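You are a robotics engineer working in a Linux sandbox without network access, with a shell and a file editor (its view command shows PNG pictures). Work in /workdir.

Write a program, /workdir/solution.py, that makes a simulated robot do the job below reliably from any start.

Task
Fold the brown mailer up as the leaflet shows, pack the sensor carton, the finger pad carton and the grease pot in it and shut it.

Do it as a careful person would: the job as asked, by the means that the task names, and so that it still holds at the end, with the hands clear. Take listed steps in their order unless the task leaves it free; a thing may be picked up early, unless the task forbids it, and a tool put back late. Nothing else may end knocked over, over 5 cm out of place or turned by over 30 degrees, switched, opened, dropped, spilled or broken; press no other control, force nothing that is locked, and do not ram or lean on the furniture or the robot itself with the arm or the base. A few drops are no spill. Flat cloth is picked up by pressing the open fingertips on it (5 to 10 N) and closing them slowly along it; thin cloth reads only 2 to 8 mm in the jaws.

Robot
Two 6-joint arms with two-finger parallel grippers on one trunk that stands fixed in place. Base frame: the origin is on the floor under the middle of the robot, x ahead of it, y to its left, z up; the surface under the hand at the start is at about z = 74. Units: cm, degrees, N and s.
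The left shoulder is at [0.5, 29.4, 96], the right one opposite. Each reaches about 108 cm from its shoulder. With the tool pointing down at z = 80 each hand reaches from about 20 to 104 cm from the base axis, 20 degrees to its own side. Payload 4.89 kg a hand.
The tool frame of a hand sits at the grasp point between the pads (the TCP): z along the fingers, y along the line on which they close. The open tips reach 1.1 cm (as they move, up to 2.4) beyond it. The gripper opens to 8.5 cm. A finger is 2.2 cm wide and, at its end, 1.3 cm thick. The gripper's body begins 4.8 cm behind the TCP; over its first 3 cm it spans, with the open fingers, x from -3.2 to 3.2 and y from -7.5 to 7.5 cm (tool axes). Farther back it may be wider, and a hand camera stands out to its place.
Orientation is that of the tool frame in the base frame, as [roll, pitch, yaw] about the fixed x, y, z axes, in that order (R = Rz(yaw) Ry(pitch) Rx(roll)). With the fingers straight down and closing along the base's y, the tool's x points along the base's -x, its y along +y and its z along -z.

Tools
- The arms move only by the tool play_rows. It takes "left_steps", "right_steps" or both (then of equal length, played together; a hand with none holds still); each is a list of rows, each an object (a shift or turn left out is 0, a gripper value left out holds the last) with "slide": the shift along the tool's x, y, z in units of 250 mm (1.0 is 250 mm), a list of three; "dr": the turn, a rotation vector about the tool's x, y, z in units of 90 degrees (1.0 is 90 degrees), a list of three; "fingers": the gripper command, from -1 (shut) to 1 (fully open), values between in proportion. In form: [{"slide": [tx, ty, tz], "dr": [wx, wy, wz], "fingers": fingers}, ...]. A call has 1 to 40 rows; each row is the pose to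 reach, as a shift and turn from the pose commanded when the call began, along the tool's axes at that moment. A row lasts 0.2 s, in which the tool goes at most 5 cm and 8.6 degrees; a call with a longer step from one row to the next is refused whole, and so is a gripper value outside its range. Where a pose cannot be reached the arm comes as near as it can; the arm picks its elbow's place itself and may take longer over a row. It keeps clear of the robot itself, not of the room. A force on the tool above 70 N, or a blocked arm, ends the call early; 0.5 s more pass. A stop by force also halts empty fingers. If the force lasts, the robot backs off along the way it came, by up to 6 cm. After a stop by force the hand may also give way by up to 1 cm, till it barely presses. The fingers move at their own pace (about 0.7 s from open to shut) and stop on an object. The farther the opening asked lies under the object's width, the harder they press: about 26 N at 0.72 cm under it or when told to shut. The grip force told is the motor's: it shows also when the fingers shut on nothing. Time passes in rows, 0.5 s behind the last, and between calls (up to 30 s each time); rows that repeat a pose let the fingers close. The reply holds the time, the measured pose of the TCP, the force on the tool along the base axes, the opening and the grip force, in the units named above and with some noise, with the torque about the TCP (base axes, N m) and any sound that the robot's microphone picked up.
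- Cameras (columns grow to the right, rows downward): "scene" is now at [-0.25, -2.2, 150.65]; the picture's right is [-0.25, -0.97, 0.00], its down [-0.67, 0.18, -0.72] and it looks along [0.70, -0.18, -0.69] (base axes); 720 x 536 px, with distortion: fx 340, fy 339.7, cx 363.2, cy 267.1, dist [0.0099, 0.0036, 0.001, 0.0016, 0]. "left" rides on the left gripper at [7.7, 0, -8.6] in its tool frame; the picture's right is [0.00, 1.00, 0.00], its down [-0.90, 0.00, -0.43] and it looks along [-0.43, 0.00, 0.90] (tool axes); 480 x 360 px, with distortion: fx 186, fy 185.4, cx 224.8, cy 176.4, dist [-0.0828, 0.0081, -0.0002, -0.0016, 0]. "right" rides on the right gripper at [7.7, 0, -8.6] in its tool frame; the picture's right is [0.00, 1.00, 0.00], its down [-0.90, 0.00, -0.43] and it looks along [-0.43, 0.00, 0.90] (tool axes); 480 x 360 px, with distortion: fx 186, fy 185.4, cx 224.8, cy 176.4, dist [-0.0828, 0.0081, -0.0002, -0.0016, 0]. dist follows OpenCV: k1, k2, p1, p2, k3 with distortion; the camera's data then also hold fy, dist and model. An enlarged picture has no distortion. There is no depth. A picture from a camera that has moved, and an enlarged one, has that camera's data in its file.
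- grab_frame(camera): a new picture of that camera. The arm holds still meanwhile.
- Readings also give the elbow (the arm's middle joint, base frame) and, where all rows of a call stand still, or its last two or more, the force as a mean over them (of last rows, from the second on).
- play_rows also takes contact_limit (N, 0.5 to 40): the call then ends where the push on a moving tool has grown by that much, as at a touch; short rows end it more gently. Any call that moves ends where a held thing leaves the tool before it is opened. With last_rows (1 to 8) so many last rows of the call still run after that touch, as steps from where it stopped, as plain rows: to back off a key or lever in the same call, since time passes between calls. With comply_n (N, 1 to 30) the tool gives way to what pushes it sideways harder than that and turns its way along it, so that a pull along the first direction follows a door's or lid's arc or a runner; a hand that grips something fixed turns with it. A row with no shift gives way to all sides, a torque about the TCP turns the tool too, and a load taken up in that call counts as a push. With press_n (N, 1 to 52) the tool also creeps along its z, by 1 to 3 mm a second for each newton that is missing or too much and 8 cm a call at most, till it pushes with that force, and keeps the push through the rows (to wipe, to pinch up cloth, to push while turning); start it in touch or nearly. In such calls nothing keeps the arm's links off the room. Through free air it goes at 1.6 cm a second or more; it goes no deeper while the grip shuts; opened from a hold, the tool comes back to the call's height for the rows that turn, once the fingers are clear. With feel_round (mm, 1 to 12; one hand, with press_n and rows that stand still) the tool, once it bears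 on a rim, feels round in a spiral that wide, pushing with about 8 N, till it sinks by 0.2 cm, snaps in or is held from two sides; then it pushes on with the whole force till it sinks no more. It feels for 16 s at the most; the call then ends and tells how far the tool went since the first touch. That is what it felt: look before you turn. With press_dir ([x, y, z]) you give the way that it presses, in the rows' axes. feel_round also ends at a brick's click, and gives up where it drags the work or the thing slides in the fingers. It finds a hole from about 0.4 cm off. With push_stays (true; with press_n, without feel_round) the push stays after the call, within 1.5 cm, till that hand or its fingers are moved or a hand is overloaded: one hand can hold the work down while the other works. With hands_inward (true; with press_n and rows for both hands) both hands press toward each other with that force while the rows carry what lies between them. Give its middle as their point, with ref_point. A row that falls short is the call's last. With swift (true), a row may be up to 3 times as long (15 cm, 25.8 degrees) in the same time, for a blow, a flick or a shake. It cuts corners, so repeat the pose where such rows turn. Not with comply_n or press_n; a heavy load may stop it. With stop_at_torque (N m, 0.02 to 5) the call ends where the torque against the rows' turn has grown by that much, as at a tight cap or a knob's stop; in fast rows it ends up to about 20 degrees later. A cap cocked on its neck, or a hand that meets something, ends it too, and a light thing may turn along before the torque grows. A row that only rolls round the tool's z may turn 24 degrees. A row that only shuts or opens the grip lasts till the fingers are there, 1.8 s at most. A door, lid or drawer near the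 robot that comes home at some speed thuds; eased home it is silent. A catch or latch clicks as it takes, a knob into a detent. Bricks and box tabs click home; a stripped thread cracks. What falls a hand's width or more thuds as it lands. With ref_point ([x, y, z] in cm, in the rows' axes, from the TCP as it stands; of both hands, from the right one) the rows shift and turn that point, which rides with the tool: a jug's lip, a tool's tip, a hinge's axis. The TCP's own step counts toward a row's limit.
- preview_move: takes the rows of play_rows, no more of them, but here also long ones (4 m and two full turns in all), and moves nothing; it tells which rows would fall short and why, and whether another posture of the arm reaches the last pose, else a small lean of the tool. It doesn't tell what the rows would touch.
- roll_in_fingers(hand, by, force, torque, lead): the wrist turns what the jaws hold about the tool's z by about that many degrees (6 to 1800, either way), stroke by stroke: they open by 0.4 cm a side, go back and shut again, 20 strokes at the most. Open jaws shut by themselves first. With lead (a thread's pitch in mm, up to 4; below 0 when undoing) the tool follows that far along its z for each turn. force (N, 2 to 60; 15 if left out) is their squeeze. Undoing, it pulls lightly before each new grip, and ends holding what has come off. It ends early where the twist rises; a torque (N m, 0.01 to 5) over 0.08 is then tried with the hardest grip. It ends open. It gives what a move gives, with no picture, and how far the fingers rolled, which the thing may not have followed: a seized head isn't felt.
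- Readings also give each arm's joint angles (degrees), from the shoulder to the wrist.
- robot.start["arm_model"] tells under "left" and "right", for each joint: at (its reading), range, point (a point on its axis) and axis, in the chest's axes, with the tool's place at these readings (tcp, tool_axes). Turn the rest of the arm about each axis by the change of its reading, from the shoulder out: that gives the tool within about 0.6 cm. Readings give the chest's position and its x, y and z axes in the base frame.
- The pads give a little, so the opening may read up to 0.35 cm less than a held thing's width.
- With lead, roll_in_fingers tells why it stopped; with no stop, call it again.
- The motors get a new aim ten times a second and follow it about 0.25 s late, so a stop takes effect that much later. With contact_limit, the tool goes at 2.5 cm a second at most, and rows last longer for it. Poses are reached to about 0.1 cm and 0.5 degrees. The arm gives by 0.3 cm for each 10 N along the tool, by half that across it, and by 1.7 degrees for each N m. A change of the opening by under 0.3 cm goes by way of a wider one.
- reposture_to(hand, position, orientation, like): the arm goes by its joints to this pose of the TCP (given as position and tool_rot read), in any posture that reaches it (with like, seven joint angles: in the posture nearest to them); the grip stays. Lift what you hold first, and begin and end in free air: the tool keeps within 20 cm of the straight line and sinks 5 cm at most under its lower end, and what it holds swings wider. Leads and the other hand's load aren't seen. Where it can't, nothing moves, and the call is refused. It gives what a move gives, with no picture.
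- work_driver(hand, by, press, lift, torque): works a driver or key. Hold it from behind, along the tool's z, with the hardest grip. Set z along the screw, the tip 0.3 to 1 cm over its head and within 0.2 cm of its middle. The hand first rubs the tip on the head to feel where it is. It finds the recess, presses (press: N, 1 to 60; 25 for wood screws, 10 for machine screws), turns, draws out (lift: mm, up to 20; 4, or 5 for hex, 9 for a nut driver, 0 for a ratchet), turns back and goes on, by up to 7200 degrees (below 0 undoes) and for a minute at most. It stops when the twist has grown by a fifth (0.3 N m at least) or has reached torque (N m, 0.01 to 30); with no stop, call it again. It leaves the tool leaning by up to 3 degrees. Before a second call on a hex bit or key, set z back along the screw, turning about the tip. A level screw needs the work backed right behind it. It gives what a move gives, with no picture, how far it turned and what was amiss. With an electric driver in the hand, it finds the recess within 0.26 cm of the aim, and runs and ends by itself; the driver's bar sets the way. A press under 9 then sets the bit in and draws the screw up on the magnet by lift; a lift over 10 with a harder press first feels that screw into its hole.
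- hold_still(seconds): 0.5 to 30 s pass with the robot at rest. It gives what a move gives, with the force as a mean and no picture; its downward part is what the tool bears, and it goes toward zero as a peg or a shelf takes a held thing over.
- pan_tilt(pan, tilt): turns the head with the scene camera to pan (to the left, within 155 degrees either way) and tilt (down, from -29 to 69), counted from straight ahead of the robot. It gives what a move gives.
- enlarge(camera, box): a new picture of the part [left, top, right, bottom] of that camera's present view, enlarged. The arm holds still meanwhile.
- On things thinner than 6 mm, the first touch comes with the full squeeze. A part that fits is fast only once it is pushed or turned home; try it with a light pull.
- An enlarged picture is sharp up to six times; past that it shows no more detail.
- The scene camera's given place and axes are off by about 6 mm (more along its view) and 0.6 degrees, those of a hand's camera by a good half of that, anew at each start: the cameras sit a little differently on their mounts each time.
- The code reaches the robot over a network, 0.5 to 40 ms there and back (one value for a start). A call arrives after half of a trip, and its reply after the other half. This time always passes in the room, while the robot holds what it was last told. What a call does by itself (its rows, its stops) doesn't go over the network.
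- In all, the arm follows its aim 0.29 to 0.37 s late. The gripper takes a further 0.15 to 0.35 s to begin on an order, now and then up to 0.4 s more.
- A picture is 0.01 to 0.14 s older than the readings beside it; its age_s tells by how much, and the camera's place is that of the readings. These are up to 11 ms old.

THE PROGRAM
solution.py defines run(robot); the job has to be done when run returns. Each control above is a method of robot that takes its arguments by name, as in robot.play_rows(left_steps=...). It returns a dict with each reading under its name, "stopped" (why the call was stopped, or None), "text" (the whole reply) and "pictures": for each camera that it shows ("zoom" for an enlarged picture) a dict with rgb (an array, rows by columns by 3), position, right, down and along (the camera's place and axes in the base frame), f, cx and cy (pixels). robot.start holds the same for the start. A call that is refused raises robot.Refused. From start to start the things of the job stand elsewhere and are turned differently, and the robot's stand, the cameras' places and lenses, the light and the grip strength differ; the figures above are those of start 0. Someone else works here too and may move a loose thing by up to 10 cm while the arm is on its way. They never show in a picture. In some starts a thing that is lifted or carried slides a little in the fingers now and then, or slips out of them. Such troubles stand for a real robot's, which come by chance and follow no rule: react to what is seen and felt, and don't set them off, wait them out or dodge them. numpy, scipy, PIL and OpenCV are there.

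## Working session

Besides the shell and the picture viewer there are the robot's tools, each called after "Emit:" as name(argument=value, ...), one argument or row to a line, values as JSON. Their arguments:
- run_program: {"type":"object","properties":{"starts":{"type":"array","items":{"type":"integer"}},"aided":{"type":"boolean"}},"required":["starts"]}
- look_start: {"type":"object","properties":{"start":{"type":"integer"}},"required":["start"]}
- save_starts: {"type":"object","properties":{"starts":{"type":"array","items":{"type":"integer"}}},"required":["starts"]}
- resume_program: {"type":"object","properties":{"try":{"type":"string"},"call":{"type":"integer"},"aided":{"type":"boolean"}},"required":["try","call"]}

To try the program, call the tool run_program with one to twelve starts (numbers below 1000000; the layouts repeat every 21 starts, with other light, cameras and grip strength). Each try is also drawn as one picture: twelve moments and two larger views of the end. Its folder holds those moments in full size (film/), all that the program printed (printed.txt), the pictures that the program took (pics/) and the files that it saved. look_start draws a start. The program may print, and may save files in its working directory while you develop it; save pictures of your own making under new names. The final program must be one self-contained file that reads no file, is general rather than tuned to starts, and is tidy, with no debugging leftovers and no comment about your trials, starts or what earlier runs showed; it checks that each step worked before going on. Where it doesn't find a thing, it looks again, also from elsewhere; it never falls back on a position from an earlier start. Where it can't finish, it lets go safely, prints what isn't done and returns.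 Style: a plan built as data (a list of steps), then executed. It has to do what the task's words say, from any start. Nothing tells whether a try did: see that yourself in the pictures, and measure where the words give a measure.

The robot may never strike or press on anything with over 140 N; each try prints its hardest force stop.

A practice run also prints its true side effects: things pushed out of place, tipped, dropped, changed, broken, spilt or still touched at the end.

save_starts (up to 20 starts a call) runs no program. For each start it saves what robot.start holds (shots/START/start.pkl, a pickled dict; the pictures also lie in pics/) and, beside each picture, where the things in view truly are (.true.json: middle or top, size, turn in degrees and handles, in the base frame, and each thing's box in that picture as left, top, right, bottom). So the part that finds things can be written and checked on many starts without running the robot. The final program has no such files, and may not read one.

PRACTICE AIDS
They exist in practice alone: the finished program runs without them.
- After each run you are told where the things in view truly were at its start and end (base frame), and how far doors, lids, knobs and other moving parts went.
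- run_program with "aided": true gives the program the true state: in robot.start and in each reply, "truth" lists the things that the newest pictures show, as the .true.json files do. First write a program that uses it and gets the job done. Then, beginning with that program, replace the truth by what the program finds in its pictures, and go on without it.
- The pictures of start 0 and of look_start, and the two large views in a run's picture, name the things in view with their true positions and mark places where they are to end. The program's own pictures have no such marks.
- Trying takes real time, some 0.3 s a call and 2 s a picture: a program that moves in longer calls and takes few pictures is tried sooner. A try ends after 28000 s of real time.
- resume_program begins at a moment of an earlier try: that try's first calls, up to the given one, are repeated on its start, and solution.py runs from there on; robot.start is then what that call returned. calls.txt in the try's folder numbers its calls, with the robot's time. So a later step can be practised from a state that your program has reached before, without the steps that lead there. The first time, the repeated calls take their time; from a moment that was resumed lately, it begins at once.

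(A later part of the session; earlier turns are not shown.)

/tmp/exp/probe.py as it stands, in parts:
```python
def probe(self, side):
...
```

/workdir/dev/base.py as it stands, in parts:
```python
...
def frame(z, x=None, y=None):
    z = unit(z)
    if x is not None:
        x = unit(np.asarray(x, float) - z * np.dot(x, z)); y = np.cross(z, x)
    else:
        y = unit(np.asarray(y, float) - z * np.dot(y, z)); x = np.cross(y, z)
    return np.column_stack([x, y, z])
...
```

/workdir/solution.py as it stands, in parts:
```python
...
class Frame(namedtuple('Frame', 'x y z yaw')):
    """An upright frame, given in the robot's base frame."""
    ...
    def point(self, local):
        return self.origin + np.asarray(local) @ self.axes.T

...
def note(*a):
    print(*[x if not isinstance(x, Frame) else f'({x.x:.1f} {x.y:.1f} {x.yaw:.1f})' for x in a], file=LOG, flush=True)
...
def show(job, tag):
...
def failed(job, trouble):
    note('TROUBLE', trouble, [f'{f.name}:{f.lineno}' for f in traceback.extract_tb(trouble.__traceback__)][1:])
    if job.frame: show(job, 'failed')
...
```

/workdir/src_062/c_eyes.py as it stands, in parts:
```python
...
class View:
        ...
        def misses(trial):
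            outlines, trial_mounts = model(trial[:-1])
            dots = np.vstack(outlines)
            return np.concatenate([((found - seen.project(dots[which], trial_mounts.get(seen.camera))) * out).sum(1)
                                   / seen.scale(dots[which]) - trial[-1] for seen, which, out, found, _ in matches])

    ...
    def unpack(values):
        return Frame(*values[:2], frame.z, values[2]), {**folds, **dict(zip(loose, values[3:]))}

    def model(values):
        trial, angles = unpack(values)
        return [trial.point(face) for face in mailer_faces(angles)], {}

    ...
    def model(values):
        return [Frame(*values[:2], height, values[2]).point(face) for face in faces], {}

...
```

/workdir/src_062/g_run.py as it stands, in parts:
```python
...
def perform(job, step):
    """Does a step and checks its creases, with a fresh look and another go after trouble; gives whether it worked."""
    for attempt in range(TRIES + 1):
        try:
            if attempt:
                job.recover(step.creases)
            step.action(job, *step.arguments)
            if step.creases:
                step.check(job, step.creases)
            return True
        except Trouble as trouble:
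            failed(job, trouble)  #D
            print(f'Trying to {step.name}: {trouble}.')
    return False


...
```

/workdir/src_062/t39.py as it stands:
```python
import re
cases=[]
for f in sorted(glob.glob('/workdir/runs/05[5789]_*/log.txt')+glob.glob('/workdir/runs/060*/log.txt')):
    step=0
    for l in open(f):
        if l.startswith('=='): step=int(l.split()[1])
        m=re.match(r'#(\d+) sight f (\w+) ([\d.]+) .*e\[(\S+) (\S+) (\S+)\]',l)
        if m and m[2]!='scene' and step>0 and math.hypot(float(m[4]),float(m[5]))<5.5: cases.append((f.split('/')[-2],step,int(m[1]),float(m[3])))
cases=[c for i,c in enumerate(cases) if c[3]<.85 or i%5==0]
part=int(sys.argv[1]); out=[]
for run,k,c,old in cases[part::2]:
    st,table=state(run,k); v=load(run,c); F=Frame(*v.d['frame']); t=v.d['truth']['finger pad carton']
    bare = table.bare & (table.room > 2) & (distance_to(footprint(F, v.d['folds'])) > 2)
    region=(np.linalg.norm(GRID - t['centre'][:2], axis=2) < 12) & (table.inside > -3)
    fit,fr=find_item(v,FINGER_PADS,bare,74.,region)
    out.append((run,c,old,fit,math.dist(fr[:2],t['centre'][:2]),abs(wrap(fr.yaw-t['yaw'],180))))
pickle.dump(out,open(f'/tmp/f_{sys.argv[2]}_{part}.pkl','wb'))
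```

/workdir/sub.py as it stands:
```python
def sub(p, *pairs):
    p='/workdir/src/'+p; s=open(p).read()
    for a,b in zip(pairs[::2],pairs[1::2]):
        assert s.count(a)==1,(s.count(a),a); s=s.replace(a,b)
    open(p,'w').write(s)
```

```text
truly, at the end (base frame, cm): brown mailer middle [60.1, -20.1, 74.1], turned -105.0 degrees; brown mailer right wall top middle [57.9, -28.7, 79.3], turned to 89.1 degrees (shut 90.0, open 0.0); brown mailer right outer wall middle [57.8, -29.0, 76.7], turned to 89.5 degrees (shut 90.0, open 0.0); brown mailer right lid wing middle [58.0, -28.2, 77.2], turned to 88.8 degrees (shut 90.0, open 0.0); brown mailer right inner wall middle [58.0, -28.5, 76.8], turned to 90.1 degrees (shut 90.0, open 0.0); shallow arm cover middle [70.0, 62.9, 76.3], turned -135.0 degrees; brown mailer lid middle [60.1, -20.1, 79.1], turned to 90.9 degrees (shut 90.0, open 0.0); brown mailer front wall middle [55.1, -18.9, 76.7], turned to 89.2 degrees (shut 90.0, open 0.0); brown mailer tuck flap middle [55.3, -18.9, 76.6], turned to 88.6 degrees (shut 90.0, open 0.0); brown mailer back wall middle [65.0, -21.4, 76.7], turned to 91.3 degrees (shut 90.0, open 0.0)
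truly, parts that move: brown mailer left inner wall turns from 90 (shut) to 0 (open) degrees: -0 at the start, -73.2 to 92.6 on the way, 89.4 at the end; brown mailer left wall top turns from 90 (shut) to 0 (open) degrees: -0 at the start, -0.1 to 130.8 on the way, 89.8 at the end; brown mailer left outer wall turns from 90 (shut) to 0 (open) degrees: -0 at the start, -0.2 to 89.8 on the way, 89.5 at the end; brown mailer left back ear turns from 90 (shut) to 0 (open) degrees: 0 at the start, -53.5 to 154.2 on the way, 89.5 at the end; brown mailer left front ear turns from 90 (shut) to 0 (open) degrees: -0 at the start, -59.3 to 157.6 on the way, 89.4 at the end; brown mailer left lid wing turns from 90 (shut) to 0 (open) degrees: 0 at the start, 0 to 149.8 on the way, 88.9 at the end; brown mailer back wall turns from 90 (shut) to 0 (open) degrees: -0 at the start, -0 to 155.9 on the way, 91.3 at the end; brown mailer front wall turns from 90 (shut) to 0 (open) degrees: 0 at the start, 0 to 157.5 on the way, 89.2 at the end
The mailer is folded, packed and shut.

start 329: the program ran to its end; ended at 1224 s after 516 calls; force stops 2, the hardest at 70 N; side effects: none; picture: runs/062_start329/film.png
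truly, at the start (base frame, cm): brown mailer middle [50.6, 44.7, 74.1], turned -107.0 degrees; sensor carton middle [64.1, 62.1, 75.1], turned 71.0 degrees; brown mailer inside top [50.9, 44.6, 74.2], turned -107.0 degrees; finger pad carton middle [40.8, 73.7, 75.0], turned 44.0 degrees; grease pot middle [60.9, 19.1, 75.2], turned 0.0 degrees; brown mailer left front ear middle [46.6, 57.5, 74.1], turned to -0.0 degrees (shut 90.0, open 0.0); brown mailer front wall middle [43.2, 47.0, 74.1], turned to 0.0 degrees (shut 90.0, open 0.0); brown mailer left outer wall middle [54.0, 55.9, 74.1], turned to 0.0 degrees (shut 90.0, open 0.0); brown mailer left wall top middle [54.8, 58.6, 74.1], turned to -0.0 degrees (shut 90.0, open 0.0); brown mailer left inner wall middle [55.6, 61.3, 74.1], turned to -0.0 degrees (shut 90.0, open 0.0); brown mailer left back ear middle [61.0, 53.1, 74.1], turned to 0.0 degrees (shut 90.0, open 0.0); brown mailer back wall middle [57.9, 42.5, 74.1], turned to 0.0 degrees (shut 90.0, open 0.0); brown mailer right front ear middle [40.1, 36.4, 74.1], turned to -0.0 degrees (shut 90.0, open 0.0); brown mailer right outer wall middle [47.1, 33.5, 74.1], turned to -0.0 degrees (shut 90.0, open 0.0); brown mailer right wall top middle [46.3, 30.8, 74.1], turned to -0.0 degrees (shut 90.0, open 0.0); brown mailer left lid wing middle [68.3, 49.9, 74.1], turned to 0.0 degrees (shut 90.0, open 0.0)
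truly, at the end (base frame, cm): brown mailer middle [48.6, 34.0, 74.1], turned -67.0 degrees; brown mailer left wall top middle [45.0, 42.2, 79.3], turned to 90.4 degrees (shut 90.0, open 0.0); brown mailer left lid wing middle [45.2, 41.6, 77.2], turned to 89.4 degrees (shut 90.0, open 0.0); brown mailer left outer wall middle [44.9, 42.4, 76.7], turned to 89.5 degrees (shut 90.0, open 0.0); brown mailer left inner wall middle [45.1, 41.9, 76.8], turned to 88.8 degrees (shut 90.0, open 0.0); brown mailer lid middle [48.5, 34.0, 79.1], turned to 90.7 degrees (shut 90.0, open 0.0); brown mailer back wall middle [53.2, 36.0, 76.7], turned to 91.5 degrees (shut 90.0, open 0.0); brown mailer tuck flap middle [44.0, 32.0, 76.6], turned to 88.8 degrees (shut 90.0, open 0.0); brown mailer front wall middle [43.8, 32.0, 76.7], turned to 89.0 degrees (shut 90.0, open 0.0); brown mailer right wall top middle [52.1, 25.9, 79.3], turned to 89.5 degrees (shut 90.0, open 0.0); brown mailer right lid wing middle [51.8, 26.4, 77.2], turned to 88.8 degrees (shut 90.0, open 0.0); brown mailer right inner wall middle [52.0, 26.1, 76.8], turned to 89.7 degrees (shut 90.0, open 0.0); brown mailer right outer wall middle [52.2, 25.7, 76.7], turned to 89.5 degrees (shut 90.0, open 0.0); brown mailer right front ear middle [49.4, 24.7, 76.6], turned to 89.4 degrees (shut 90.0, open 0.0); mailer leaflet middle [84.5, 36.3, 87.3], turned -99.0 degrees
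truly, parts that move: brown mailer left front ear turns from 90 (shut) to 0 (open) degrees: -0 at the start, -68.9 to 159.6 on the way, 89.4 at the end; brown mailer front wall turns from 90 (shut) to 0 (open) degrees: 0 at the start, 0 to 160.7 on the way, 89 at the end; brown mailer left outer wall turns from 90 (shut) to 0 (open) degrees: 0 at the start, -0.2 to 89.8 on the way, 89.5 at the end; brown mailer left wall top turns from 90 (shut) to 0 (open) degrees: -0 at the start, -0 to 115.3 on the way, 90.4 at the end; brown mailer left inner wall turns from 90 (shut) to 0 (open) degrees: -0 at the start, -50.2 to 105.2 on the way, 88.8 at the end; brown mailer left back ear turns from 90 (shut) to 0 (open) degrees: 0 at the start, -41.7 to 149.3 on the way, 89.5 at the end; brown mailer back wall turns from 90 (shut) to 0 (open) degrees: 0 at the start, 0 to 161.9 on the way, 91.5 at the end; brown mailer right front ear turns from 90 (shut) to 0 (open) degrees: -0 at the start, -70.4 to 148.9 on the way, 89.4 at the end
Trying to raise the front wall: stopped in row 3 (left hand): the force on the tool passed its limit at 70 N (the readings are from after the stop); the commanded pose is now the measured one.
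Trying to raise the front wall: stopped in row 3 (left hand): the force on the tool passed its limit at 70 N (the readings are from after the stop); the commanded pose is now the measured one.
The mailer is folded, packed and shut.

start 332: the program ran to its end; ended at 1128 s after 458 calls; force stops 0; side effects: none; picture: runs/062_start332/film.png
truly, at the start (base frame, cm): brown mailer middle [49.6, 45.9, 74.1], turned 27.0 degrees; sensor carton middle [47.1, 81.9, 75.1], turned -106.0 degrees; brown mailer inside top [49.5, 46.3, 74.2], turned 27.0 degrees; finger pad carton middle [60.7, 73.9, 75.0], turned 139.0 degrees; grease pot middle [40.0, 24.4, 75.2], turned -58.0 degrees; brown mailer left back ear middle [36.4, 47.7, 74.1], turned to 0.0 degrees (shut 90.0, open 0.0); brown mailer left outer wall middle [39.2, 40.7, 74.1], turned to -0.0 degrees (shut 90.0, open 0.0); brown mailer back wall middle [46.2, 52.8, 74.1], turned to -0.0 degrees (shut 90.0, open 0.0); brown mailer left wall top middle [36.7, 39.4, 74.1], turned to -0.0 degrees (shut 90.0, open 0.0); brown mailer left inner wall middle [34.2, 38.1, 74.1], turned to -0.0 degrees (shut 90.0, open 0.0); brown mailer left lid wing middle [33.6, 55.1, 74.1], turned to 0.0 degrees (shut 90.0, open 0.0); brown mailer left front ear middle [43.2, 34.2, 74.1], turned to -0.0 degrees (shut 90.0, open 0.0); brown mailer lid middle [42.8, 59.6, 74.1], turned to -0.0 degrees (shut 90.0, open 0.0); brown mailer front wall middle [53.1, 39.1, 74.1], turned to 0.0 degrees (shut 90.0, open 0.0); brown mailer right back ear middle [56.1, 57.6, 74.1], turned to 0.0 degrees (shut 90.0, open 0.0); brown mailer right outer wall middle [60.1, 51.2, 74.1], turned to -0.0 degrees (shut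 90.0, open 0.0)
truly, at the end (base frame, cm): brown mailer middle [48.2, 27.3, 74.1], turned -75.0 degrees; sensor carton middle [49.9, 22.3, 75.3], turned -75.0 degrees; brown mailer inside top [48.6, 27.4, 74.2], turned -75.0 degrees; grease pot middle [48.4, 27.6, 75.4], turned -14.0 degrees; brown mailer left wall top middle [45.9, 35.8, 79.3], turned to 95.8 degrees (shut 90.0, open 0.0); brown mailer left lid wing middle [45.9, 35.3, 77.2], turned to 88.8 degrees (shut 90.0, open 0.0); brown mailer left outer wall middle [45.8, 36.1, 76.7], turned to 89.5 degrees (shut 90.0, open 0.0); brown mailer left inner wall middle [46.0, 35.6, 76.7], turned to 83.4 degrees (shut 90.0, open 0.0); brown mailer left front ear middle [43.0, 35.1, 76.6], turned to 89.4 degrees (shut 90.0, open 0.0); brown mailer lid middle [48.2, 27.3, 79.1], turned to 90.7 degrees (shut 90.0, open 0.0); brown mailer back wall middle [53.0, 28.6, 76.7], turned to 91.5 degrees (shut 90.0, open 0.0); brown mailer tuck flap middle [43.4, 26.0, 76.6], turned to 88.8 degrees (shut 90.0, open 0.0); brown mailer front wall middle [43.2, 25.9, 76.7], turned to 89.0 degrees (shut 90.0, open 0.0); brown mailer right wall top middle [50.5, 18.7, 79.3], turned to 89.4 degrees (shut 90.0, open 0.0); brown mailer right lid wing middle [50.2, 19.2, 77.2], turned to 88.8 degrees (shut 90.0, open 0.0); brown mailer right inner wall middle [50.4, 19.0, 76.8], turned to 89.8 degrees (shut 90.0, open 0.0)
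truly, parts that move: brown mailer left back ear turns from 90 (shut) to 0 (open) degrees: 0 at the start, -40.3 to 151.6 on the way, 89.5 at the end; brown mailer left outer wall turns from 90 (shut) to 0 (open) degrees: -0 at the start, -0.3 to 90.4 on the way, 89.5 at the end; brown mailer back wall turns from 90 (shut) to 0 (open) degrees: -0 at the start, -0 to 161.1 on the way, 91.5 at the end; brown mailer left wall top turns from 90 (shut) to 0 (open) degrees: -0 at the start, -0 to 101.5 on the way, 95.8 at the end; brown mailer left inner wall turns from 90 (shut) to 0 (open) degrees: -0 at the start, -40.1 to 97.3 on the way, 83.4 at the end; brown mailer left lid wing turns from 90 (shut) to 0 (open) degrees: 0 at the start, 0 to 149.8 on the way, 88.8 at the end; brown mailer left front ear turns from 90 (shut) to 0 (open) degrees: -0 at the start, -61.7 to 156.6 on the way, 89.4 at the end; brown mailer lid turns from 90 (shut) to 0 (open) degrees: -0 at the start, -71.5 to 90.9 on the way, 90.7 at the end
The mailer is folded, packed and shut.
```

```bash
cd /workdir; ls runs | tail -3; diff -rq src src_062 | grep -v pycache; grep -E 'TROUBLE|SLIP|UNSAFE|out of reach|set free' runs/062_*/log.txt | sed 's/runs.062_//; s/.log.txt//' | sed -E 's/\(the readings.*measured one//' | cut -c1-190; echo; ./sec 062_start327 18 19 | cut -c1-900; echo; ./sec 062_start329 5 6 | cut -c1-1800; echo; ./sec 062_start312 5 6 | cut -c1-1200
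```

```text
062_start328
062_start329
062_start332
start312:TROUBLE the front wall is not seen where it should stand ['expect:1328']
start317:TROUBLE the back wall is not seen where it should stand ['expect:1328']
start327:TROUBLE stopped in row 6 (left hand): the force on the tool passed its limit at 70 N  ['lock_side_wall:1808', 'roll_side_wall:1783', 'move:1152']
start327:SLIP finger pad carton
start327:TROUBLE the lid has caught on something ['shut_lid:1971', 'ease:1962']
start329:TROUBLE stopped in row 3 (left hand): the force on the tool passed its limit at 70 N  ['raise_front_wall:1704', 'lift_flap:1633', 'move:1152']
start329:TROUBLE stopped in row 3 (left hand): the force on the tool passed its limit at 70 N  ['raise_front_wall:1703', 'crease_flap:1605', 'move:1152']

425 held 0.90 0.35 rF[-1 -0 23]|427 shutting L=30|428 shutting L=48|429 shutting rF[2 -1 21]|430 shutting lF[-2 10 7] L=36 TF=82 e[-0.09 -0.19 1.5]|TROUBLE the lid has caught on something ['shut_lid:1971', 'ease:1962']|430 failed|435 found 0.68 rF[-1 0 -0] lF[1 0 -1] BW=92 L=16 TF=64 e[-0.03 0.04 0.3]| lid 89/0.69 261/0.78 297/0.70 390/1.00 286/0.98 261/0.50|436 found 1.00 86 23 64 e[-0.02 0.06 0.1]|441 held 0.94 0.43 rF[-1 -1 23]|443 shutting L=30|444 shutting L=48|445 shutting|446 shutting lF[-2 1 2] TF=69|447 shutting TF=85|448 shutting TF=100|449 shutting lF[1 -2 2] TF=117|450 shutting L=58|451 shutting lF[-1 2 1] L=66|452 shutting L=72|453 shutting rF[1 -0 22] TF=100|454 shutting L=78|455 shutting lF[1 -1 0] L=85 TF=94|456 shutting L=88 TF=91|457 shutting home lF[-1 0 0] L=91|462 found 1.00 rF[-0 1 0] e[-0.06 0.14 0.3]| covers -1 158 172 195 228 251 270 286 302 318 334 349 353 351 l

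88 held 0.87 0.35 rF[-2 1 43] BW=90 L=-37 RBE=-42| feel -0.01/-0 -0.00/1 -0.01/3 -0.00/0| bite 11.3|95 42 -0.24 11.7 lF[-4 -12 5] FW=36 e[0.03 0.22 -1.0]|#98 stop: row 3 (left hand): the force on the tool passed its limit at 70 |TROUBLE stopped in row 3 (left hand): the force on the tool passed its limit at 70 N (the readings are from af|98 failed rF[-0 -3 6] lF[1 0 -0] FW=14|102 found 0.79 rF[0 -0 -1] TF=21 e[0.00 -0.02 0.2]|103 found 0.97 11 e[0.00 -0.00 0.1]|110 held 0.75 0.54 rF[-2 1 40]| feel 0.17/1 -0.02/3 0.04/0| bite 9.2|116 42 -0.04 1.2 FW=48| bite 5.2|120 42 -0.04 0.7|#123 stop: row 3 (left hand): the force on the tool passed its limit at 70 |TROUBLE stopped in row 3 (left hand): the force on the tool passed its limit at 70 N (the readings are from af|123 failed rF[1 -2 4] FW=23 e[0.02 0.12 -1.0]|127 found 0.78 rF[-1 1 1] e[0.03 0.00 0.1]|128 found 0.96 21 e[0.04 0.00 0.1]|135 held 0.74 0.54 rF[-2 1 42]| feel 0.05/0 -0.02/-0 0.09/0 0.05/1 0.04/2| bite 9.5|143 42 -0.50 0.4 FW=54| bite 7.4|147 42 -0.50 0.4 e[-0.01 0.10 -0.9]| bite 8.5|151 42 -0.50 0.9|155 50|157 over lF[-1 -2 4] FW=161 LFE=-69 RFE=-70|161 found 0.91 83 rF[0 0 1] lF[1 1 0] LFE=-38 RFE=-39 e[-0.02 0.07 0.2]| ex front wall 95 5.5/4.4|

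121 held 0.83 0.16 lF[1 1 42] BW=90 L=-38| feel 0.10/-0 0.03/0 -0.01/-0| bite 8.4|127 42 -0.06 0.1 e[-0.01 0.08 0.7]| bite -0.5|131 42 -0.06 -0.0| bite 10.9|135 42 -0.06 -0.6 FW=8 e[0.02 0.72 2.8]|139 50|141 over RBE=-42|145 found 0.68 89 lF[-0 -0 -0] e[-0.01 -0.12 -0.1]| ex front wall 0 -1.1/2.8|TROUBLE the front wall is not seen where it should stand ['expect:1328']|145 failed|149 found 0.69 TF=21 e[-0.05 -0.12 -0.1]|150 found 0.81 6 e[-0.04 -0.13 -0.1]|157 held 0.60 0.07 lF[1 0 42]| feel 0.04/-0 0.15/1 0.01/2| bite 9.9|163 42 -0.02 0.2 rF[-1 -2 -2] FW=49| bite 8.7|167 42 -0.02 0.6| bite 8.6|171 42 -0.02 0.8|175 50 FW=51|177 over rF[-0 -2 4] lF[1 2 40] FW=156 LFE=-55 RFE=-55 e[0.00 0.02 0.9]|181 found 0.91 96 rF[-0 -0 -0] lF[0 -0 1] LFE=-29 RFE=-29 e[-0.03 -0.04 -0.2]| ex front wall 95 5.3/4.1|
```

```bash
cd /workdir && grep -l "caught on" runs/05*/log.txt runs/06*/log.txt | tr '\n' ' '; echo; ./build final && awk 'length>120 {print FNR": "length}' solution.py; python3 -m pyflakes solution.py 2>&1 | head; python3 - <<'EOF'
import re,ast,collections
s=open('/workdir/solution.py').read(); t=ast.parse(s)
names=collections.Counter(re.findall(r'[A-Za-z_]\w*',s))
defs=set()
for n in ast.walk(t):
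    if isinstance(n,(ast.FunctionDef,ast.ClassDef)): defs.add(n.name)
    if isinstance(n,ast.Name) and isinstance(n.ctx,ast.Store): defs.add(n.id)
    if isinstance(n,ast.alias): defs.add((n.asname or n.name).split('.')[0])
print('used once:',[d for d in defs if names[d]==1])
for f in ast.walk(t):
    if isinstance(f,ast.FunctionDef):
        st={n.id for n in ast.walk(f) if isinstance(n,ast.Name) and isinstance(n.ctx,ast.Store)}|{a.arg for a in f.args.args}
        ld={n.id for n in ast.walk(f) if isinstance(n,ast.Name) and isinstance(n.ctx,ast.Load)}
        if st-ld-{'_','self'}: print(f.name,st-ld)
print([w for w in ('show(','note(','truth','open(','pickle','#D','feel.','trial','start ') if w in s])
EOF
sed -n 1,135p solution.py
```

```text
runs/053_start175/log.txt runs/054_start211/log.txt runs/056_start243/log.txt runs/057_start242/log.txt runs/057_start255/log.txt runs/061_start310/log.txt runs/062_start327/log.txt 
2013 lines
python3.13: No module named pyflakes
used once: ['run']
['trial', 'start ']
"""Folds the brown mailer, packs the two cartons and the grease pot in it and shuts it.

Lengths are in cm, angles in degrees and forces in N. The mailer's frame has its origin on the table under the middle
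of the mailer's floor, u along the long walls and v toward the lid. A side is 1 (right) or -1 (left); it names a hand
and, once the mailer faces the robot, the end of the mailer that this hand works on.
"""
import itertools
import math
import re
from collections import namedtuple

import cv2
import numpy as np
from scipy import ndimage
from scipy.spatial import KDTree
from scipy.spatial.transform import Rotation


class Trouble(Exception):
    """A move or a step did not do what it should."""


# ---------------------------------------------------------------------------------------------------------- geometry

UP = np.array([0., 0., 1.])
FRONT = (0, -1)
RIGHT, LEFT = 1, -1
NAMES = {RIGHT: 'right', LEFT: 'left'}
TABLE_HEIGHT = 74.


def sin(deg):
    return np.sin(np.radians(deg))


def cos(deg):
    return np.cos(np.radians(deg))


def heading(vector):
    return math.degrees(math.atan2(vector[1], vector[0]))


def wrap(deg, period=360):
    return (deg + period / 2) % period - period / 2


def unit(vector):
    return np.asarray(vector, float) / np.linalg.norm(vector)


def turn(axis, deg):
    """The rotation matrix about an axis."""
    return cv2.Rodrigues(unit(axis) * math.radians(deg))[0]


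def rotation_between(a, b):
    """The rotation vector, along the axes a, that turns them into the axes b."""
    return Rotation.from_matrix(a.T @ b).as_rotvec(degrees=True)


class Frame(namedtuple('Frame', 'x y z yaw')):
    """An upright frame, given in the robot's base frame."""

    @property
    def origin(self):
        return np.array(self[:3])

    @property
    def axes(self):
        return turn(UP, self.yaw)

    def point(self, local):
        return self.origin + np.asarray(local) @ self.axes.T

    def local(self, point):
        return (np.asarray(point) - self.origin) @ self.axes

    def place(self, pose):
        return Pose(self.point(pose.p), self.axes @ pose.R, pose.opening)


def tip_length(opening):
    """How far the finger ends reach beyond the grasp point."""
    return math.sqrt(5.715 ** 2 - (opening / 2 - .6) ** 2) - 3.283


class Pose(namedtuple('Pose', 'p R opening')):
    """A hand's grasp point, its tool axes and the opening of its fingers."""

    @property
    def tip(self):
        return self.p + self.R[:, 2] * tip_length(self.opening)

    def shifted(self, shift):
        return self._replace(p=self.p + shift)

    def raised(self, height):
        return self.shifted(UP * max(0., height - self.tip[2]))

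    def backed(self, distance):
        return self.shifted(-self.R[:, 2] * distance)

    def toward(self, other, part):
        rotation = Rotation.from_rotvec(rotation_between(self.R, other.R) * part, degrees=True).as_matrix()
        return Pose(self.p + (other.p - self.p) * part, self.R @ rotation, other.opening)


def attitude(camera, lean=0., toward=None):
    """Tool axes with the fingers down and the camera on a given side; the wrist then leans toward a direction."""
    x = unit([*camera[:2], 0])
    upright = np.column_stack([x, np.cross(x, UP), -UP])
    return turn(np.cross(UP, x if toward is None else [*toward[:2], 0]), lean) @ upright


def tip_at(point, R, opening=0., offset=(0, 0)):
    """The pose whose finger ends, or a spot beside their middle, are at a point."""
    return Pose(np.asarray(point, float) - R @ [*offset, tip_length(opening)], R, opening)


# ------------------------------------------------------------------------------------------------- the things' shapes

CARD = .15
Panel = namedtuple('Panel', 'parent crease axis outline')


def cut_blank():
    """The mailer's panels, each with a point and the axis of its crease and its outline on the flat blank."""
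    def whole(half):
        return half + [(-u, v) for u, v in half[::-1]]

    ear = [(8.85, 5.3), (13.15, 5.3), (13.55, 5.75), (13.55, 8.5), (11.05, 10.), (8.85, 10.15)]
    wing = [(8.27, 10.6), (9.5, 11.), (10.5, 11.85), (11.9, 13.6), (12.7, 15.), (12.7, 18.45), (8.27, 20.)]
    panels = {
        'floor': Panel(None, None, None, whole([(9.08, -5.1), (9.08, 5.1)])),
```

```bash
cd /workdir && sed -i -E 's/\btrials\b/nearby/g; s/\btrial\b/maybe/g' src/[a-g]_*.py && grep -n "maybe\|nearby" src/[a-g]_*.py | cut -c1-150 | head -20; sed -i -E 's/\bmaybe\b/site/g' src/e_plans.py; sed -i -E 's/\bmaybe\b/guess/g' src/[a-df-g]_*.py; grep -nE '#( |$)' src/[a-g]_*.py | grep -v '#D$' | cut -c1-170
```

```text
src/c_eyes.py:129:        def misses(maybe):
src/c_eyes.py:130:            outlines, trial_mounts = model(maybe[:-1])
src/c_eyes.py:133:                                   / seen.scale(dots[which]) - maybe[-1] for seen, which, out, found, _ in matches])
src/c_eyes.py:176:        maybe, angles = unpack(values)
src/c_eyes.py:177:        return [maybe.point(face) for face in mailer_faces(angles)], {}
src/c_eyes.py:324:            nearby = itertools.product((-step, 0, step), (-step, 0, step), range(0, 1 if item.round else 180, 15))
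src/c_eyes.py:325:            best = max((Frame(best.x + dx, best.y + dy, height, yaw) for dx, dy, yaw in nearby), key=match)
src/e_plans.py:56:        maybe = Frame(x, -near * y, frame.z, -90 - near * slant)
src/e_plans.py:57:        cramped = shortfall(np.linalg.norm((maybe.point(nearest) - arm_base(near))[:, :2], axis=1).min(), 40.)
src/e_plans.py:58:        cost = (.7 * shortfall(on_grid(table.room, maybe.point(BLANK)).min(), 2.)
src/e_plans.py:59:                + 3 * shortfall(on_grid(table.room, maybe.point(footing)).min(), 2.)
src/e_plans.py:60:                + 2 * shortfall(on_grid(table.clearance, maybe.point(np.vstack([BLANK, elbow_room]))).min(), 3.)
src/e_plans.py:61:                + .6 * cramped + .15 * abs(slant - 15) + .3 * shortfall(26, y) + .02 * math.dist(maybe[:2], frame[:2]))
src/e_plans.py:62:        choices.append((cost, maybe))
src/e_plans.py:64:    for cost, maybe in sorted(choices):
src/e_plans.py:67:        spare = min(posture(side, maybe.place(pose)).spare for side, pose in stretches)
src/e_plans.py:68:        room = min(posture(near, maybe.place(pose)).room for pose in crouches)
src/e_plans.py:70:        best = min(best, (cost, maybe))
src/f_job.py:231:            maybe = Frame(*values[:2], self.frame.z, values[2])
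src/f_job.py:232:            return [maybe.point(face) for face in faces], dict(zip(cameras, values[3:].reshape(-1, 6)))
src/a_geom.py:23:# ---------------------------------------------------------------------------------------------------------- geometry
src/a_geom.py:121:# ------------------------------------------------------------------------------------------------- the things' shapes
src/a_geom.py:199:# ------------------------------------------------------------------------------------------------- the robot's shape
src/b_poses.py:2:# --------------------------------------------------------------------------------- hand poses, in the mailer's frame
src/c_eyes.py:2:# ------------------------------------------------------------------------------------------------------------ seeing
src/d_rig.py:2:# ------------------------------------------------------------------------------------------------------------ moving
src/e_plans.py:2:# ---------------------------------------------------------------------------------------------------------- planning
src/f_job.py:2:# ----------------------------------------------------------------------------------------------------------- the job
src/f_job.py:6:STRICTNESS = {'ear': (.7, .1), 'wing': (0., .7)}  # the least evidence for a crease, and how far another angle may lead
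src/f_job.py:9:CLEAR_OF_FLAPS = np.array([(-7.1, -3.2), (7.1, 5.1)])  # the corners of the floor that the lid's flaps do not sweep
src/f_job.py:12:RISING_LID = ((0, 0, 0), (0, 0, 45), (0, 0, 90), (32, 57, -8), (90, -36, 20))  # where these three may come to rest
src/f_job.py:35:    # Moves in the mailer's frame
src/f_job.py:118:    # Looking
src/f_job.py:291:    # Handling the items
src/f_job.py:457:    # Folding
src/f_job.py:710:    # Packing
src/f_job.py:793:    # Shutting
src/g_run.py:3:# ---------------------------------------------------------------------------------------------------------- the plan
```

```bash
cd /workdir && sed -n '135,$p' src/a_geom.py; sed -n '/def project/,/^def against_table/p' src/c_eyes.py
```

```text
        'floor': Panel(None, None, None, whole([(9.08, -5.1), (9.08, 5.1)])),
        'front wall': Panel('floor', (0, -5.1), (-1, 0),
                            whole([(8.85, -5.1), (8.85, -10.3), (1.1, -10.3), (.6, -9.4)])),
        'back wall': Panel('floor', (0, 5.1), (1, 0), whole([(8.85, 5.1), (8.85, 10.28)])),
        'lid': Panel('back wall', (0, 10.28), (1, 0), whole([(8.27, 10.28), (8.27, 20.25)])),
        'tuck flap': Panel('lid', (0, 20.25), (1, 0),
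                           whole([(7.9, 20.25), (7.9, 22.9), (7.6, 24.), (6.8, 24.8), (5.7, 25.1)])),
    }
    for side, end in NAMES.items():
        for name, parent, outline in (
                ('front ear', 'front wall', [(u, -v) for u, v in ear]),
                ('back ear', 'back wall', ear),
                ('lid wing', 'lid', wing),
                ('outer wall', 'floor', [(9.08, -5.22), (14.28, -5.22), (14.28, 5.22), (9.08, 5.22)]),
                ('wall top', f'{end} outer wall', [(14.28, -4.95), (14.76, -4.95), (14.76, 4.95), (14.28, 4.95)]),
                ('inner wall', f'{end} wall top', [(14.76, -4.95), (19.85, -4.63), (19.85, 4.63), (14.76, 4.95)])):
            mirrored = [(side * u, v) for u, v in outline]
            panels[f'{end} {name}'] = Panel(parent, mirrored[0], (0, -side), mirrored)
    return panels


def dotted(corners, spacing=.5):
    """Points all round a polygon."""
    corners = np.asarray(corners, float)
    return np.vstack([np.linspace(a, b, 1 + int(np.linalg.norm(b - a) / spacing), endpoint=False)
                      for a, b in zip(corners, np.roll(corners, -1, 0))])


PANELS = cut_blank()
OUTLINES = {name: dotted([(u, v, CARD / 2) for u, v in panel.outline]) for name, panel in PANELS.items()}
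BLANK = np.vstack(list(OUTLINES.values()))[::4]


def mailer_faces(folds):
    """The outlines of the mailer's panels in its own frame, for the angles of its creases."""
    placed = {'floor': (np.eye(3), np.zeros(3))}
    for name, panel in PANELS.items():
        if panel.parent:
            R, shift = placed[panel.parent]
            crease, fold = np.array([*panel.crease, CARD / 2]), turn([*panel.axis, 0], folds.get(name, 0.))
            placed[name] = (R @ fold, R @ (crease - fold @ crease) + shift)
    return [OUTLINES[name] @ R.T + shift for name, (R, shift) in placed.items()]


class Item(namedtuple('Item', 'name colour width length height round')):
    """A thing to pack; its frame lies under its middle, with the first axis across its width."""

    def faces(self):
        if self.round:
            plan = [(cos(a), sin(a)) for a in range(0, 360, 20)]
        else:
            plan = [(1, 1), (-1, 1), (-1, -1), (1, -1)]
        foot = np.array([(x * self.width / 2, y * self.length / 2, 0.) for x, y in plan])
        top = foot + UP * self.height
        walls = zip(foot, np.roll(foot, 1, 0), np.roll(top, 1, 0), top)
        return [dotted(face, .3) for face in (top, *walls)]


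SENSOR = Item('sensor carton', 'blue', 4., 6., 2.2, False)
FINGER_PADS = Item('finger pad carton', 'yellow', 3.6, 5.4, 2., False)
POT = Item('grease pot', 'red', 4., 4., 2.4, True)
ITEMS = (SENSOR, FINGER_PADS, POT)


# ------------------------------------------------------------------------------------------------- the robot's shape

Posture = namedtuple('Posture', 'spare room roll links')


def arm_base(side):
    return np.array([6., -42. * side, 96.])


def home(side):
    """A pose out of the way, from which the hand's camera looks over the table."""
    return tip_at([48, -50 * side, TABLE_HEIGHT + 28], attitude((-1, 0), 15))


def posture(side, pose):
    """An arm at a pose: how much farther it could stretch and fold, its wrist's roll, and its links."""
    base, along = arm_base(side), pose.R[:, 2]
    wrist = pose.p - 24.2 * along
    out = wrist - base
    pan = heading(out) - side * math.degrees(math.asin(min(1., 13.4 / math.hypot(*out[:2]))))
    ahead, left = np.array([cos(pan), sin(pan), 0.]), np.array([-sin(pan), cos(pan), 0.])
    outward, last = -side * left, unit(np.cross(along, left))
    bend = wrist - 10 * last
    forearm = bend + 12.7 * outward
    x, z = (forearm - base) @ ahead, forearm[2] - base[2]
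    span = math.hypot(x, z)
    lift = math.atan2(z, x) + math.acos(np.clip((42.5 ** 2 + span ** 2 - 39.2 ** 2) / (85 * span), -1, 1))
    elbow = base + 42.5 * (ahead * math.cos(lift) + UP * math.sin(lift)) - .7 * outward
    roll = math.degrees(math.atan2(np.cross(last, pose.R[:, 0]) @ along, -last @ pose.R[:, 0]))
    links = [(base - 13.8 * outward, elbow - 13.1 * outward, 5.8), (elbow - 13.1 * outward, elbow, 5.8),
             (elbow, forearm, 4.4), (forearm + 2 * outward, bend, 4.4), (bend - 2.5 * last, wrist, 4.4),
             (wrist - 2.5 * along, pose.p - 11 * along, 4.3)]
    return Posture(81.7 - span, min(span - 16.5, math.hypot(*out[:2]) - 18), roll, links)


def hand_balls(pose):
    """Balls (x, y, z, radius) that fill a gripper and its camera."""
    tip, half = tip_length(pose.opening), pose.opening / 2
    balls = [(0, 0, -8.5, 3.9), (0, 0, -5.5, 2.2), (7.7, 0, -9.3, 2.4), (5, 0, -11, 1.6), (-4.2, 0, -7.8, 2),
             (-4.2, 0, -10, 2)]
    for s in (1, -1):
        balls += [(7.7, s, -9.3, 2.2), (0, s * (half + .5), tip - 1, 1.2), (0, s * (half + .6), tip - 2.8, 1.3),
                  (0, s * (half + 1.6), tip - 5, 1.7), (0, s * 5.9, -3, 1.7), (0, s * 5.9, -5.3, 1.7),
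                  (0, s * 5.6, -7.3, 1.7), (0, s * (half / 2 + 1), -4, 2)]
    balls = np.array(balls, float)
    return np.column_stack([pose.p + balls[:, :3] @ pose.R.T, balls[:, 3]])


def arm_balls(side, pose):
    """Balls that fill a whole arm."""
    chains = [np.linspace([*a, radius], [*b, radius], 2 + int(np.linalg.norm(b - a) / 3.5))
              for a, b, radius in posture(side, pose).links]
    return np.vstack([*chains, hand_balls(pose)])


def gap(balls, others):
    distances = np.linalg.norm(balls[:, None, :3] - others[None, :, :3], axis=2)
    return (distances - balls[:, None, 3] - others[None, :, 3]).min()


def reachable(side, poses, spare=1.):
    """Whether an arm can pass through the poses without its wrist meeting a stop."""
    postures = [posture(side, pose) for pose in poses]
    rolls = np.array([each.roll for each in postures])
    return (min(min(each.spare, each.room) for each in postures) >= spare
            and abs(rolls).max() <= 175 - 3 * min(spare, 2) and (abs(np.diff(rolls)) < 120).all())

    def project(self, points, mount=None):
        mount = self.mount if mount is None else mount
        return self.pixels(((points - self.position) @ self.axes - mount[:3]) @ cv2.Rodrigues(np.radians(mount[3:]))[0])

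    def scale(self, points):
        """Pixels to a cm at the points."""
        return self.lens['f'] / np.maximum((points - self.position) @ self.axes[:, 2], 1.)

    def plane(self, height):
        """The pixels of the grid's points on a level plane."""
        return self.project(np.dstack([GRID, np.full(GRID.shape[:2], height)]))

    def silhouette(self, faces):
        """Those of the faces' outline points that lie on the visible silhouette, and their outward normals."""
        outlines = [self.project(face) for face in faces]
        mask, pixels = painted(self.tone.shape, outlines), np.vstack(outlines)
        ahead = np.vstack([np.roll(outline, -1, 0) - outline for outline in outlines])
        behind = np.vstack([outline - np.roll(outline, 1, 0) for outline in outlines])
        lengths = np.linalg.norm(ahead, axis=1) + 1e-6
        normals = ahead[:, ::-1] * (1, -1) / lengths[:, None]
        straight = (ahead * behind).sum(1) > .9 * lengths * np.linalg.norm(behind, axis=1)
        steps = np.maximum(.12 * self.scale(np.vstack(faces)), 1.3)[:, None, None] * np.array([-3, -1, 1, 3])[:, None]
        probes = pixels[:, None] + normals[:, None] * steps
        inward = sample(mask, probes) @ [1, 1, -1, -1]
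        keep = straight & (abs(inward) > 1.6) & (sample(self.clear, probes).min(1) > .5)
        return np.flatnonzero(keep), (normals * np.sign(inward)[:, None])[keep]

    def unhidden(self, points, faces):
        """Whether each of the points lies behind none of the faces."""
        rays, pixels, free = points - self.position, self.project(points)[None], np.ones(len(points), bool)
        for face in faces:
            normal = np.linalg.svd(face - face[0], full_matrices=False)[2][2]
            beyond = (points - face[0]) @ normal / (rays @ normal + 1e-9) * np.linalg.norm(rays, axis=1)
            free &= (beyond < .4) | (sample(painted(self.tone.shape, [self.project(face)]), pixels)[0] < .5)
        return free

    def edges(self, image, points, normals, reach):
        """The pixels where an image falls off along the normals within reach of the points, and how steeply."""
        if not len(points):
            return np.zeros((0, 2)), np.zeros(0)
        pixels, step = self.project(points), np.maximum(self.scale(points) * max(.05, reach / 25), .5)
        offsets = np.arange(-31, 32) * step[:, None]
        probes = pixels[:, None] + normals[:, None] * offsets[..., None]
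        falls = -ndimage.gaussian_filter1d(sample(image, probes), 2., order=1, axis=1) * 5
        falls *= ndimage.minimum_filter1d(sample(self.clear, probes), 7, axis=1) > .99
        nearness = np.exp(-.5 * (offsets / (self.scale(points) * reach)[:, None]) ** 2)
        peaks = (falls >= np.roll(falls, 1, 1)) & (falls >= np.roll(falls, -1, 1))
        rows, best = np.arange(len(points)), np.argmax((np.tanh(falls / .25) * nearness * peaks)[:, 1:-1], 1) + 1
        before, peak, after = (falls[rows, best + k] for k in (-1, 0, 1))
        fine = np.clip((after - before) / (2 * (2 * peak - before - after) + 1e-6), -.5, .5)
        return pixels + normals * (offsets[rows, best] + fine * step)[:, None], np.maximum(peak, 0)


def fit_outline(views, images, model, guess, spread, reaches=(1.5, 1., .6, .4, .3, .3)):
    """Fits a model's values, each known to within a spread, so that its silhouette lies on the images' edges.

    The model turns values into faces and the cameras' mounts. Gives the values and the part of the silhouette found.
    """
    guess, spread = np.append(guess, .05), np.append(spread, .05)
    values, support = guess.copy(), 0.
    for reach in reaches:
        faces, mounts = model(values[:-1])
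        points, matches = np.vstack(faces), []
        for view, image in zip(views, images):
            view.mount = mounts.get(view.camera, view.mount)
            index, normals = view.silhouette(faces)
            matches.append((view, index, normals, *view.edges(image, points[index], normals, reach)))

        def misses(guess):
            outlines, trial_mounts = model(guess[:-1])
            dots = np.vstack(outlines)
            return np.concatenate([((found - seen.project(dots[which], trial_mounts.get(seen.camera))) * out).sum(1)
                                   / seen.scale(dots[which]) - guess[-1] for seen, which, out, found, _ in matches])

        strength = np.clip(np.concatenate([match[-1] for match in matches]) / .06 - .3, 0, 1)
        if len(strength) < 12:
            return guess[:-1], 0.
        miss = misses(values)
        slopes = np.column_stack([(misses(values + nudge) - miss) * 100 for nudge in np.diag(spread / 100)])
        change = np.zeros(len(values))
        for _ in range(6):
            weights = strength / (1 + ((miss + slopes @ change) / (reach * .6)) ** 2) ** 2 / (reach * .6) ** 2
            normal = slopes.T @ (slopes * weights[:, None]) + np.eye(len(values))
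            change = -np.linalg.solve(normal, slopes.T @ (weights * miss) + (values - guess) / spread)
        values += change * spread
        support = np.mean(strength * (abs(miss + slopes @ change) < .25))
    return values[:-1], support


def search_mailer(views, folds, centre, radius, spin):
    """Searches the table's plane for the mailer's silhouette, within a distance and a turn of a frame."""
    field = 0
    for view in views:
        pixels = view.plane(centre.z)
        slopes = slopes_of(sample(view.tone, pixels)) * cv2.erode(sample(view.clear, pixels), np.ones((5, 5)))
        field = field + slopes / (np.hypot(*slopes) + .03)
    eye = views[0].position - centre.origin
    allowed = np.linalg.norm(GRID - centre[:2], axis=2) < radius
    faces, best = mailer_faces(folds), (-np.inf, None)
    for yaw in centre.yaw + np.arange(-spin, spin + 1, 4):
        turned = [face @ turn(UP, yaw).T for face in faces]
        shadows = [eye + (face - eye) * (eye[2] / (eye[2] - face[:, 2:])) for face in turned]
        kernels = slopes_of(painted((161, 161), [shadow[:, 1::-1] / CELL + 80 for shadow in shadows]))
        scores = sum(cv2.filter2D(part, -1, kernel) for part, kernel in zip(field, kernels)) * allowed
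        if scores.max() > best[0]:
            best = (scores.max(), Frame(*GRID[np.unravel_index(scores.argmax(), scores.shape)], centre.z, yaw))
    return best[1]


def fit_mailer(views, frame, folds, loose=(), **options):
    """Refines the mailer's frame and the angles of its loose creases; also gives the part of its silhouette found."""
    def unpack(values):
        return Frame(*values[:2], frame.z, values[2]), {**folds, **dict(zip(loose, values[3:]))}

    def model(values):
        guess, angles = unpack(values)
        return [guess.point(face) for face in mailer_faces(angles)], {}

    guess = [frame.x, frame.y, frame.yaw, *(folds.get(name, 0.) for name in loose)]
    values, support = fit_outline(views, [view.tone for view in views], model, guess, [2, 2, 5] + [8] * len(loose),
                                  **options)
    return *unpack(values), support


def crease_evidence(view, frame, folds, crease, angle):
    """How well a view's lines bear out the panels that hang on a crease, were it at an angle; below 0 they don't."""
    faces, swung = ([frame.point(face) for face in mailer_faces({**folds, crease: angle + more})] for more in (0, 10))
    points = np.vstack(faces)
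    swing = np.linalg.norm(np.vstack(swung) - points, axis=1)
    own = (swing > .15) & (KDTree(points[swing < 1e-6]).query(points)[0] > .45)
    if not own.any():
        return 0.
    along = np.vstack([view.project(np.roll(face, -1, 0)) - view.project(np.roll(face, 1, 0)) for face in faces])[own]
    points, lengths = points[own], np.linalg.norm(along, axis=1) + 1e-6
    normals, scale = along[:, ::-1] * (1, -1) / lengths[:, None], view.scale(points)
    probes = view.project(points)[:, None] + normals[:, None] * np.outer(scale, np.linspace(-.25, .25, 5))[..., None]
    across = sum(sample(slopes, probes) * normals[:, [i]] for i, slopes in enumerate(view.slopes))
    weights = lengths / scale * (sample(view.clear, probes).min(1) > .5) * view.unhidden(points, faces)
    return weights @ (np.tanh(abs(across).max(1) * scale / .3) - .4) / math.sqrt(weights.sum() + 4)


def footprint(frame, folds):
    """The map of the table's plane under the mailer."""
    return painted(GRID.shape, [((frame.point(face)[:, :2] - GRID[0, 0]) / CELL)[:, ::-1]
                                for face in mailer_faces(folds)]) > 0


def distance_to(cells):
    return ndimage.distance_transform_edt(~cells) * CELL


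def against_table(view, bare, height):
```

```bash
cd /workdir && python3 - <<'EOF'
from sub import sub
sub('c_eyes.py',
"""        def misses(guess):
            outlines, trial_mounts = model(guess[:-1])
""","""        def misses(probe):
            outlines, probe_mounts = model(probe[:-1])
""",
"trial_mounts.get(","probe_mounts.get(",
"- guess[-1] for seen","- probe[-1] for seen",
"""        guess, angles = unpack(values)
        return [guess.point(face)""","""        placed, angles = unpack(values)
        return [placed.point(face)""")
sub('f_job.py',
"            guess = Frame(*values[:2], self.frame.z, values[2])\n            return [guess.point(face)",
"            placed = Frame(*values[:2], self.frame.z, values[2])\n            return [placed.point(face)")
sub('g_run.py',
"""        except Trouble as trouble:
            failed(job, trouble)  #D
""","""        except (Trouble, ValueError, cv2.error) as trouble:
            failed(job, trouble)  #D
""")
EOF
diff -r src_062 src -x 't*.py' -x __pycache__ | grep '^[<>]' | cut -c1-135; (./ot t9.py 7 & ./ot t39.py 0 n5 ; ./ot t39.py 1 n5; wait) | tail -2 | cut -c1-200; python3 /tmp/cmp.py n4 n5 | head -3; ./build final; awk 'length>120 {print FNR": "length}' solution.py; tail -32 solution.py; cp -r src src_final; cp solution.py /workdir/dev/solution_final1.py
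```

```text
<         def misses(trial):
<             outlines, trial_mounts = model(trial[:-1])
>         def misses(probe):
>             outlines, probe_mounts = model(probe[:-1])
<             return np.concatenate([((found - seen.project(dots[which], trial_mounts.get(seen.camera))) * out).sum(1)
<                                    / seen.scale(dots[which]) - trial[-1] for seen, which, out, found, _ in matches])
>             return np.concatenate([((found - seen.project(dots[which], probe_mounts.get(seen.camera))) * out).sum(1)
>                                    / seen.scale(dots[which]) - probe[-1] for seen, which, out, found, _ in matches])
<         trial, angles = unpack(values)
<         return [trial.point(face) for face in mailer_faces(angles)], {}
>         placed, angles = unpack(values)
>         return [placed.point(face) for face in mailer_faces(angles)], {}
<             trials = itertools.product((-step, 0, step), (-step, 0, step), range(0, 1 if item.round else 180, 15))
<             best = max((Frame(best.x + dx, best.y + dy, height, yaw) for dx, dy, yaw in trials), key=match)
>             nearby = itertools.product((-step, 0, step), (-step, 0, step), range(0, 1 if item.round else 180, 15))
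>             best = max((Frame(best.x + dx, best.y + dy, height, yaw) for dx, dy, yaw in nearby), key=match)
<         trial = Frame(x, -near * y, frame.z, -90 - near * slant)
<         cramped = shortfall(np.linalg.norm((trial.point(nearest) - arm_base(near))[:, :2], axis=1).min(), 40.)
<         cost = (.7 * shortfall(on_grid(table.room, trial.point(BLANK)).min(), 2.)
<                 + 3 * shortfall(on_grid(table.room, trial.point(footing)).min(), 2.)
<                 + 2 * shortfall(on_grid(table.clearance, trial.point(np.vstack([BLANK, elbow_room]))).min(), 3.)
<                 + .6 * cramped + .15 * abs(slant - 15) + .3 * shortfall(26, y) + .02 * math.dist(trial[:2], frame[:2]))
<         choices.append((cost, trial))
>         site = Frame(x, -near * y, frame.z, -90 - near * slant)
>         cramped = shortfall(np.linalg.norm((site.point(nearest) - arm_base(near))[:, :2], axis=1).min(), 40.)
>         cost = (.7 * shortfall(on_grid(table.room, site.point(BLANK)).min(), 2.)
>                 + 3 * shortfall(on_grid(table.room, site.point(footing)).min(), 2.)
>                 + 2 * shortfall(on_grid(table.clearance, site.point(np.vstack([BLANK, elbow_room]))).min(), 3.)
>                 + .6 * cramped + .15 * abs(slant - 15) + .3 * shortfall(26, y) + .02 * math.dist(site[:2], frame[:2]))
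>         choices.append((cost, site))
<     for cost, trial in sorted(choices):
>     for cost, site in sorted(choices):
<         spare = min(posture(side, trial.place(pose)).spare for side, pose in stretches)
<         room = min(posture(near, trial.place(pose)).room for pose in crouches)
>         spare = min(posture(side, site.place(pose)).spare for side, pose in stretches)
>         room = min(posture(near, site.place(pose)).room for pose in crouches)
<         best = min(best, (cost, trial))
>         best = min(best, (cost, site))
<             trial = Frame(*values[:2], self.frame.z, values[2])
<             return [trial.point(face) for face in faces], dict(zip(cameras, values[3:].reshape(-1, 6)))
>             placed = Frame(*values[:2], self.frame.z, values[2])
>             return [placed.point(face) for face in faces], dict(zip(cameras, values[3:].reshape(-1, 6)))
<         except Trouble as trouble:
>         except (Trouble, ValueError, cv2.error) as trouble:
7 [g1 h5 in8] [f2 h5 in14] [s13 h7 in8] [f14 h7 in10] [g15 h7 in8] calls 364 34s
141 fit mean 0.915 <.68: 1  err mean 0.221 >.6: 2 yaw>4: 2
141 fit mean 0.915 <.68: 1  err mean 0.221 >.6: 2 yaw>4: 2
('060_start308', 274) [0.53 0.11 0.81] [0.53 0.11 0.81]
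2013 lines
    Step('shut the lid', Job.shut_lid, (), LID_SHUT, Job.expect_shut),
    Step('square the front wall', Job.square_front, (), LID_SHUT, Job.expect_shut),
]


def perform(job, step):
    """Does a step and checks its creases, with a fresh look and another go after trouble; gives whether it worked."""
    for attempt in range(TRIES + 1):
        try:
            if attempt:
                job.recover(step.creases)
            step.action(job, *step.arguments)
            if step.creases:
                step.check(job, step.creases)
            return True
        except (Trouble, ValueError, cv2.error) as trouble:
            print(f'Trying to {step.name}: {trouble}.')
    return False


def run(robot):
    job = Job(robot)
    for index, step in enumerate(PLAN):
        if not perform(job, step):
            print('Not done:', '; '.join(each.name for each in PLAN[index:]))
            break
    else:
        print('The mailer is folded, packed and shut.')
    try:
        job.withdraw()
    except Trouble as trouble:
        print(f'The hands could not go all the way back: {trouble}.')
```

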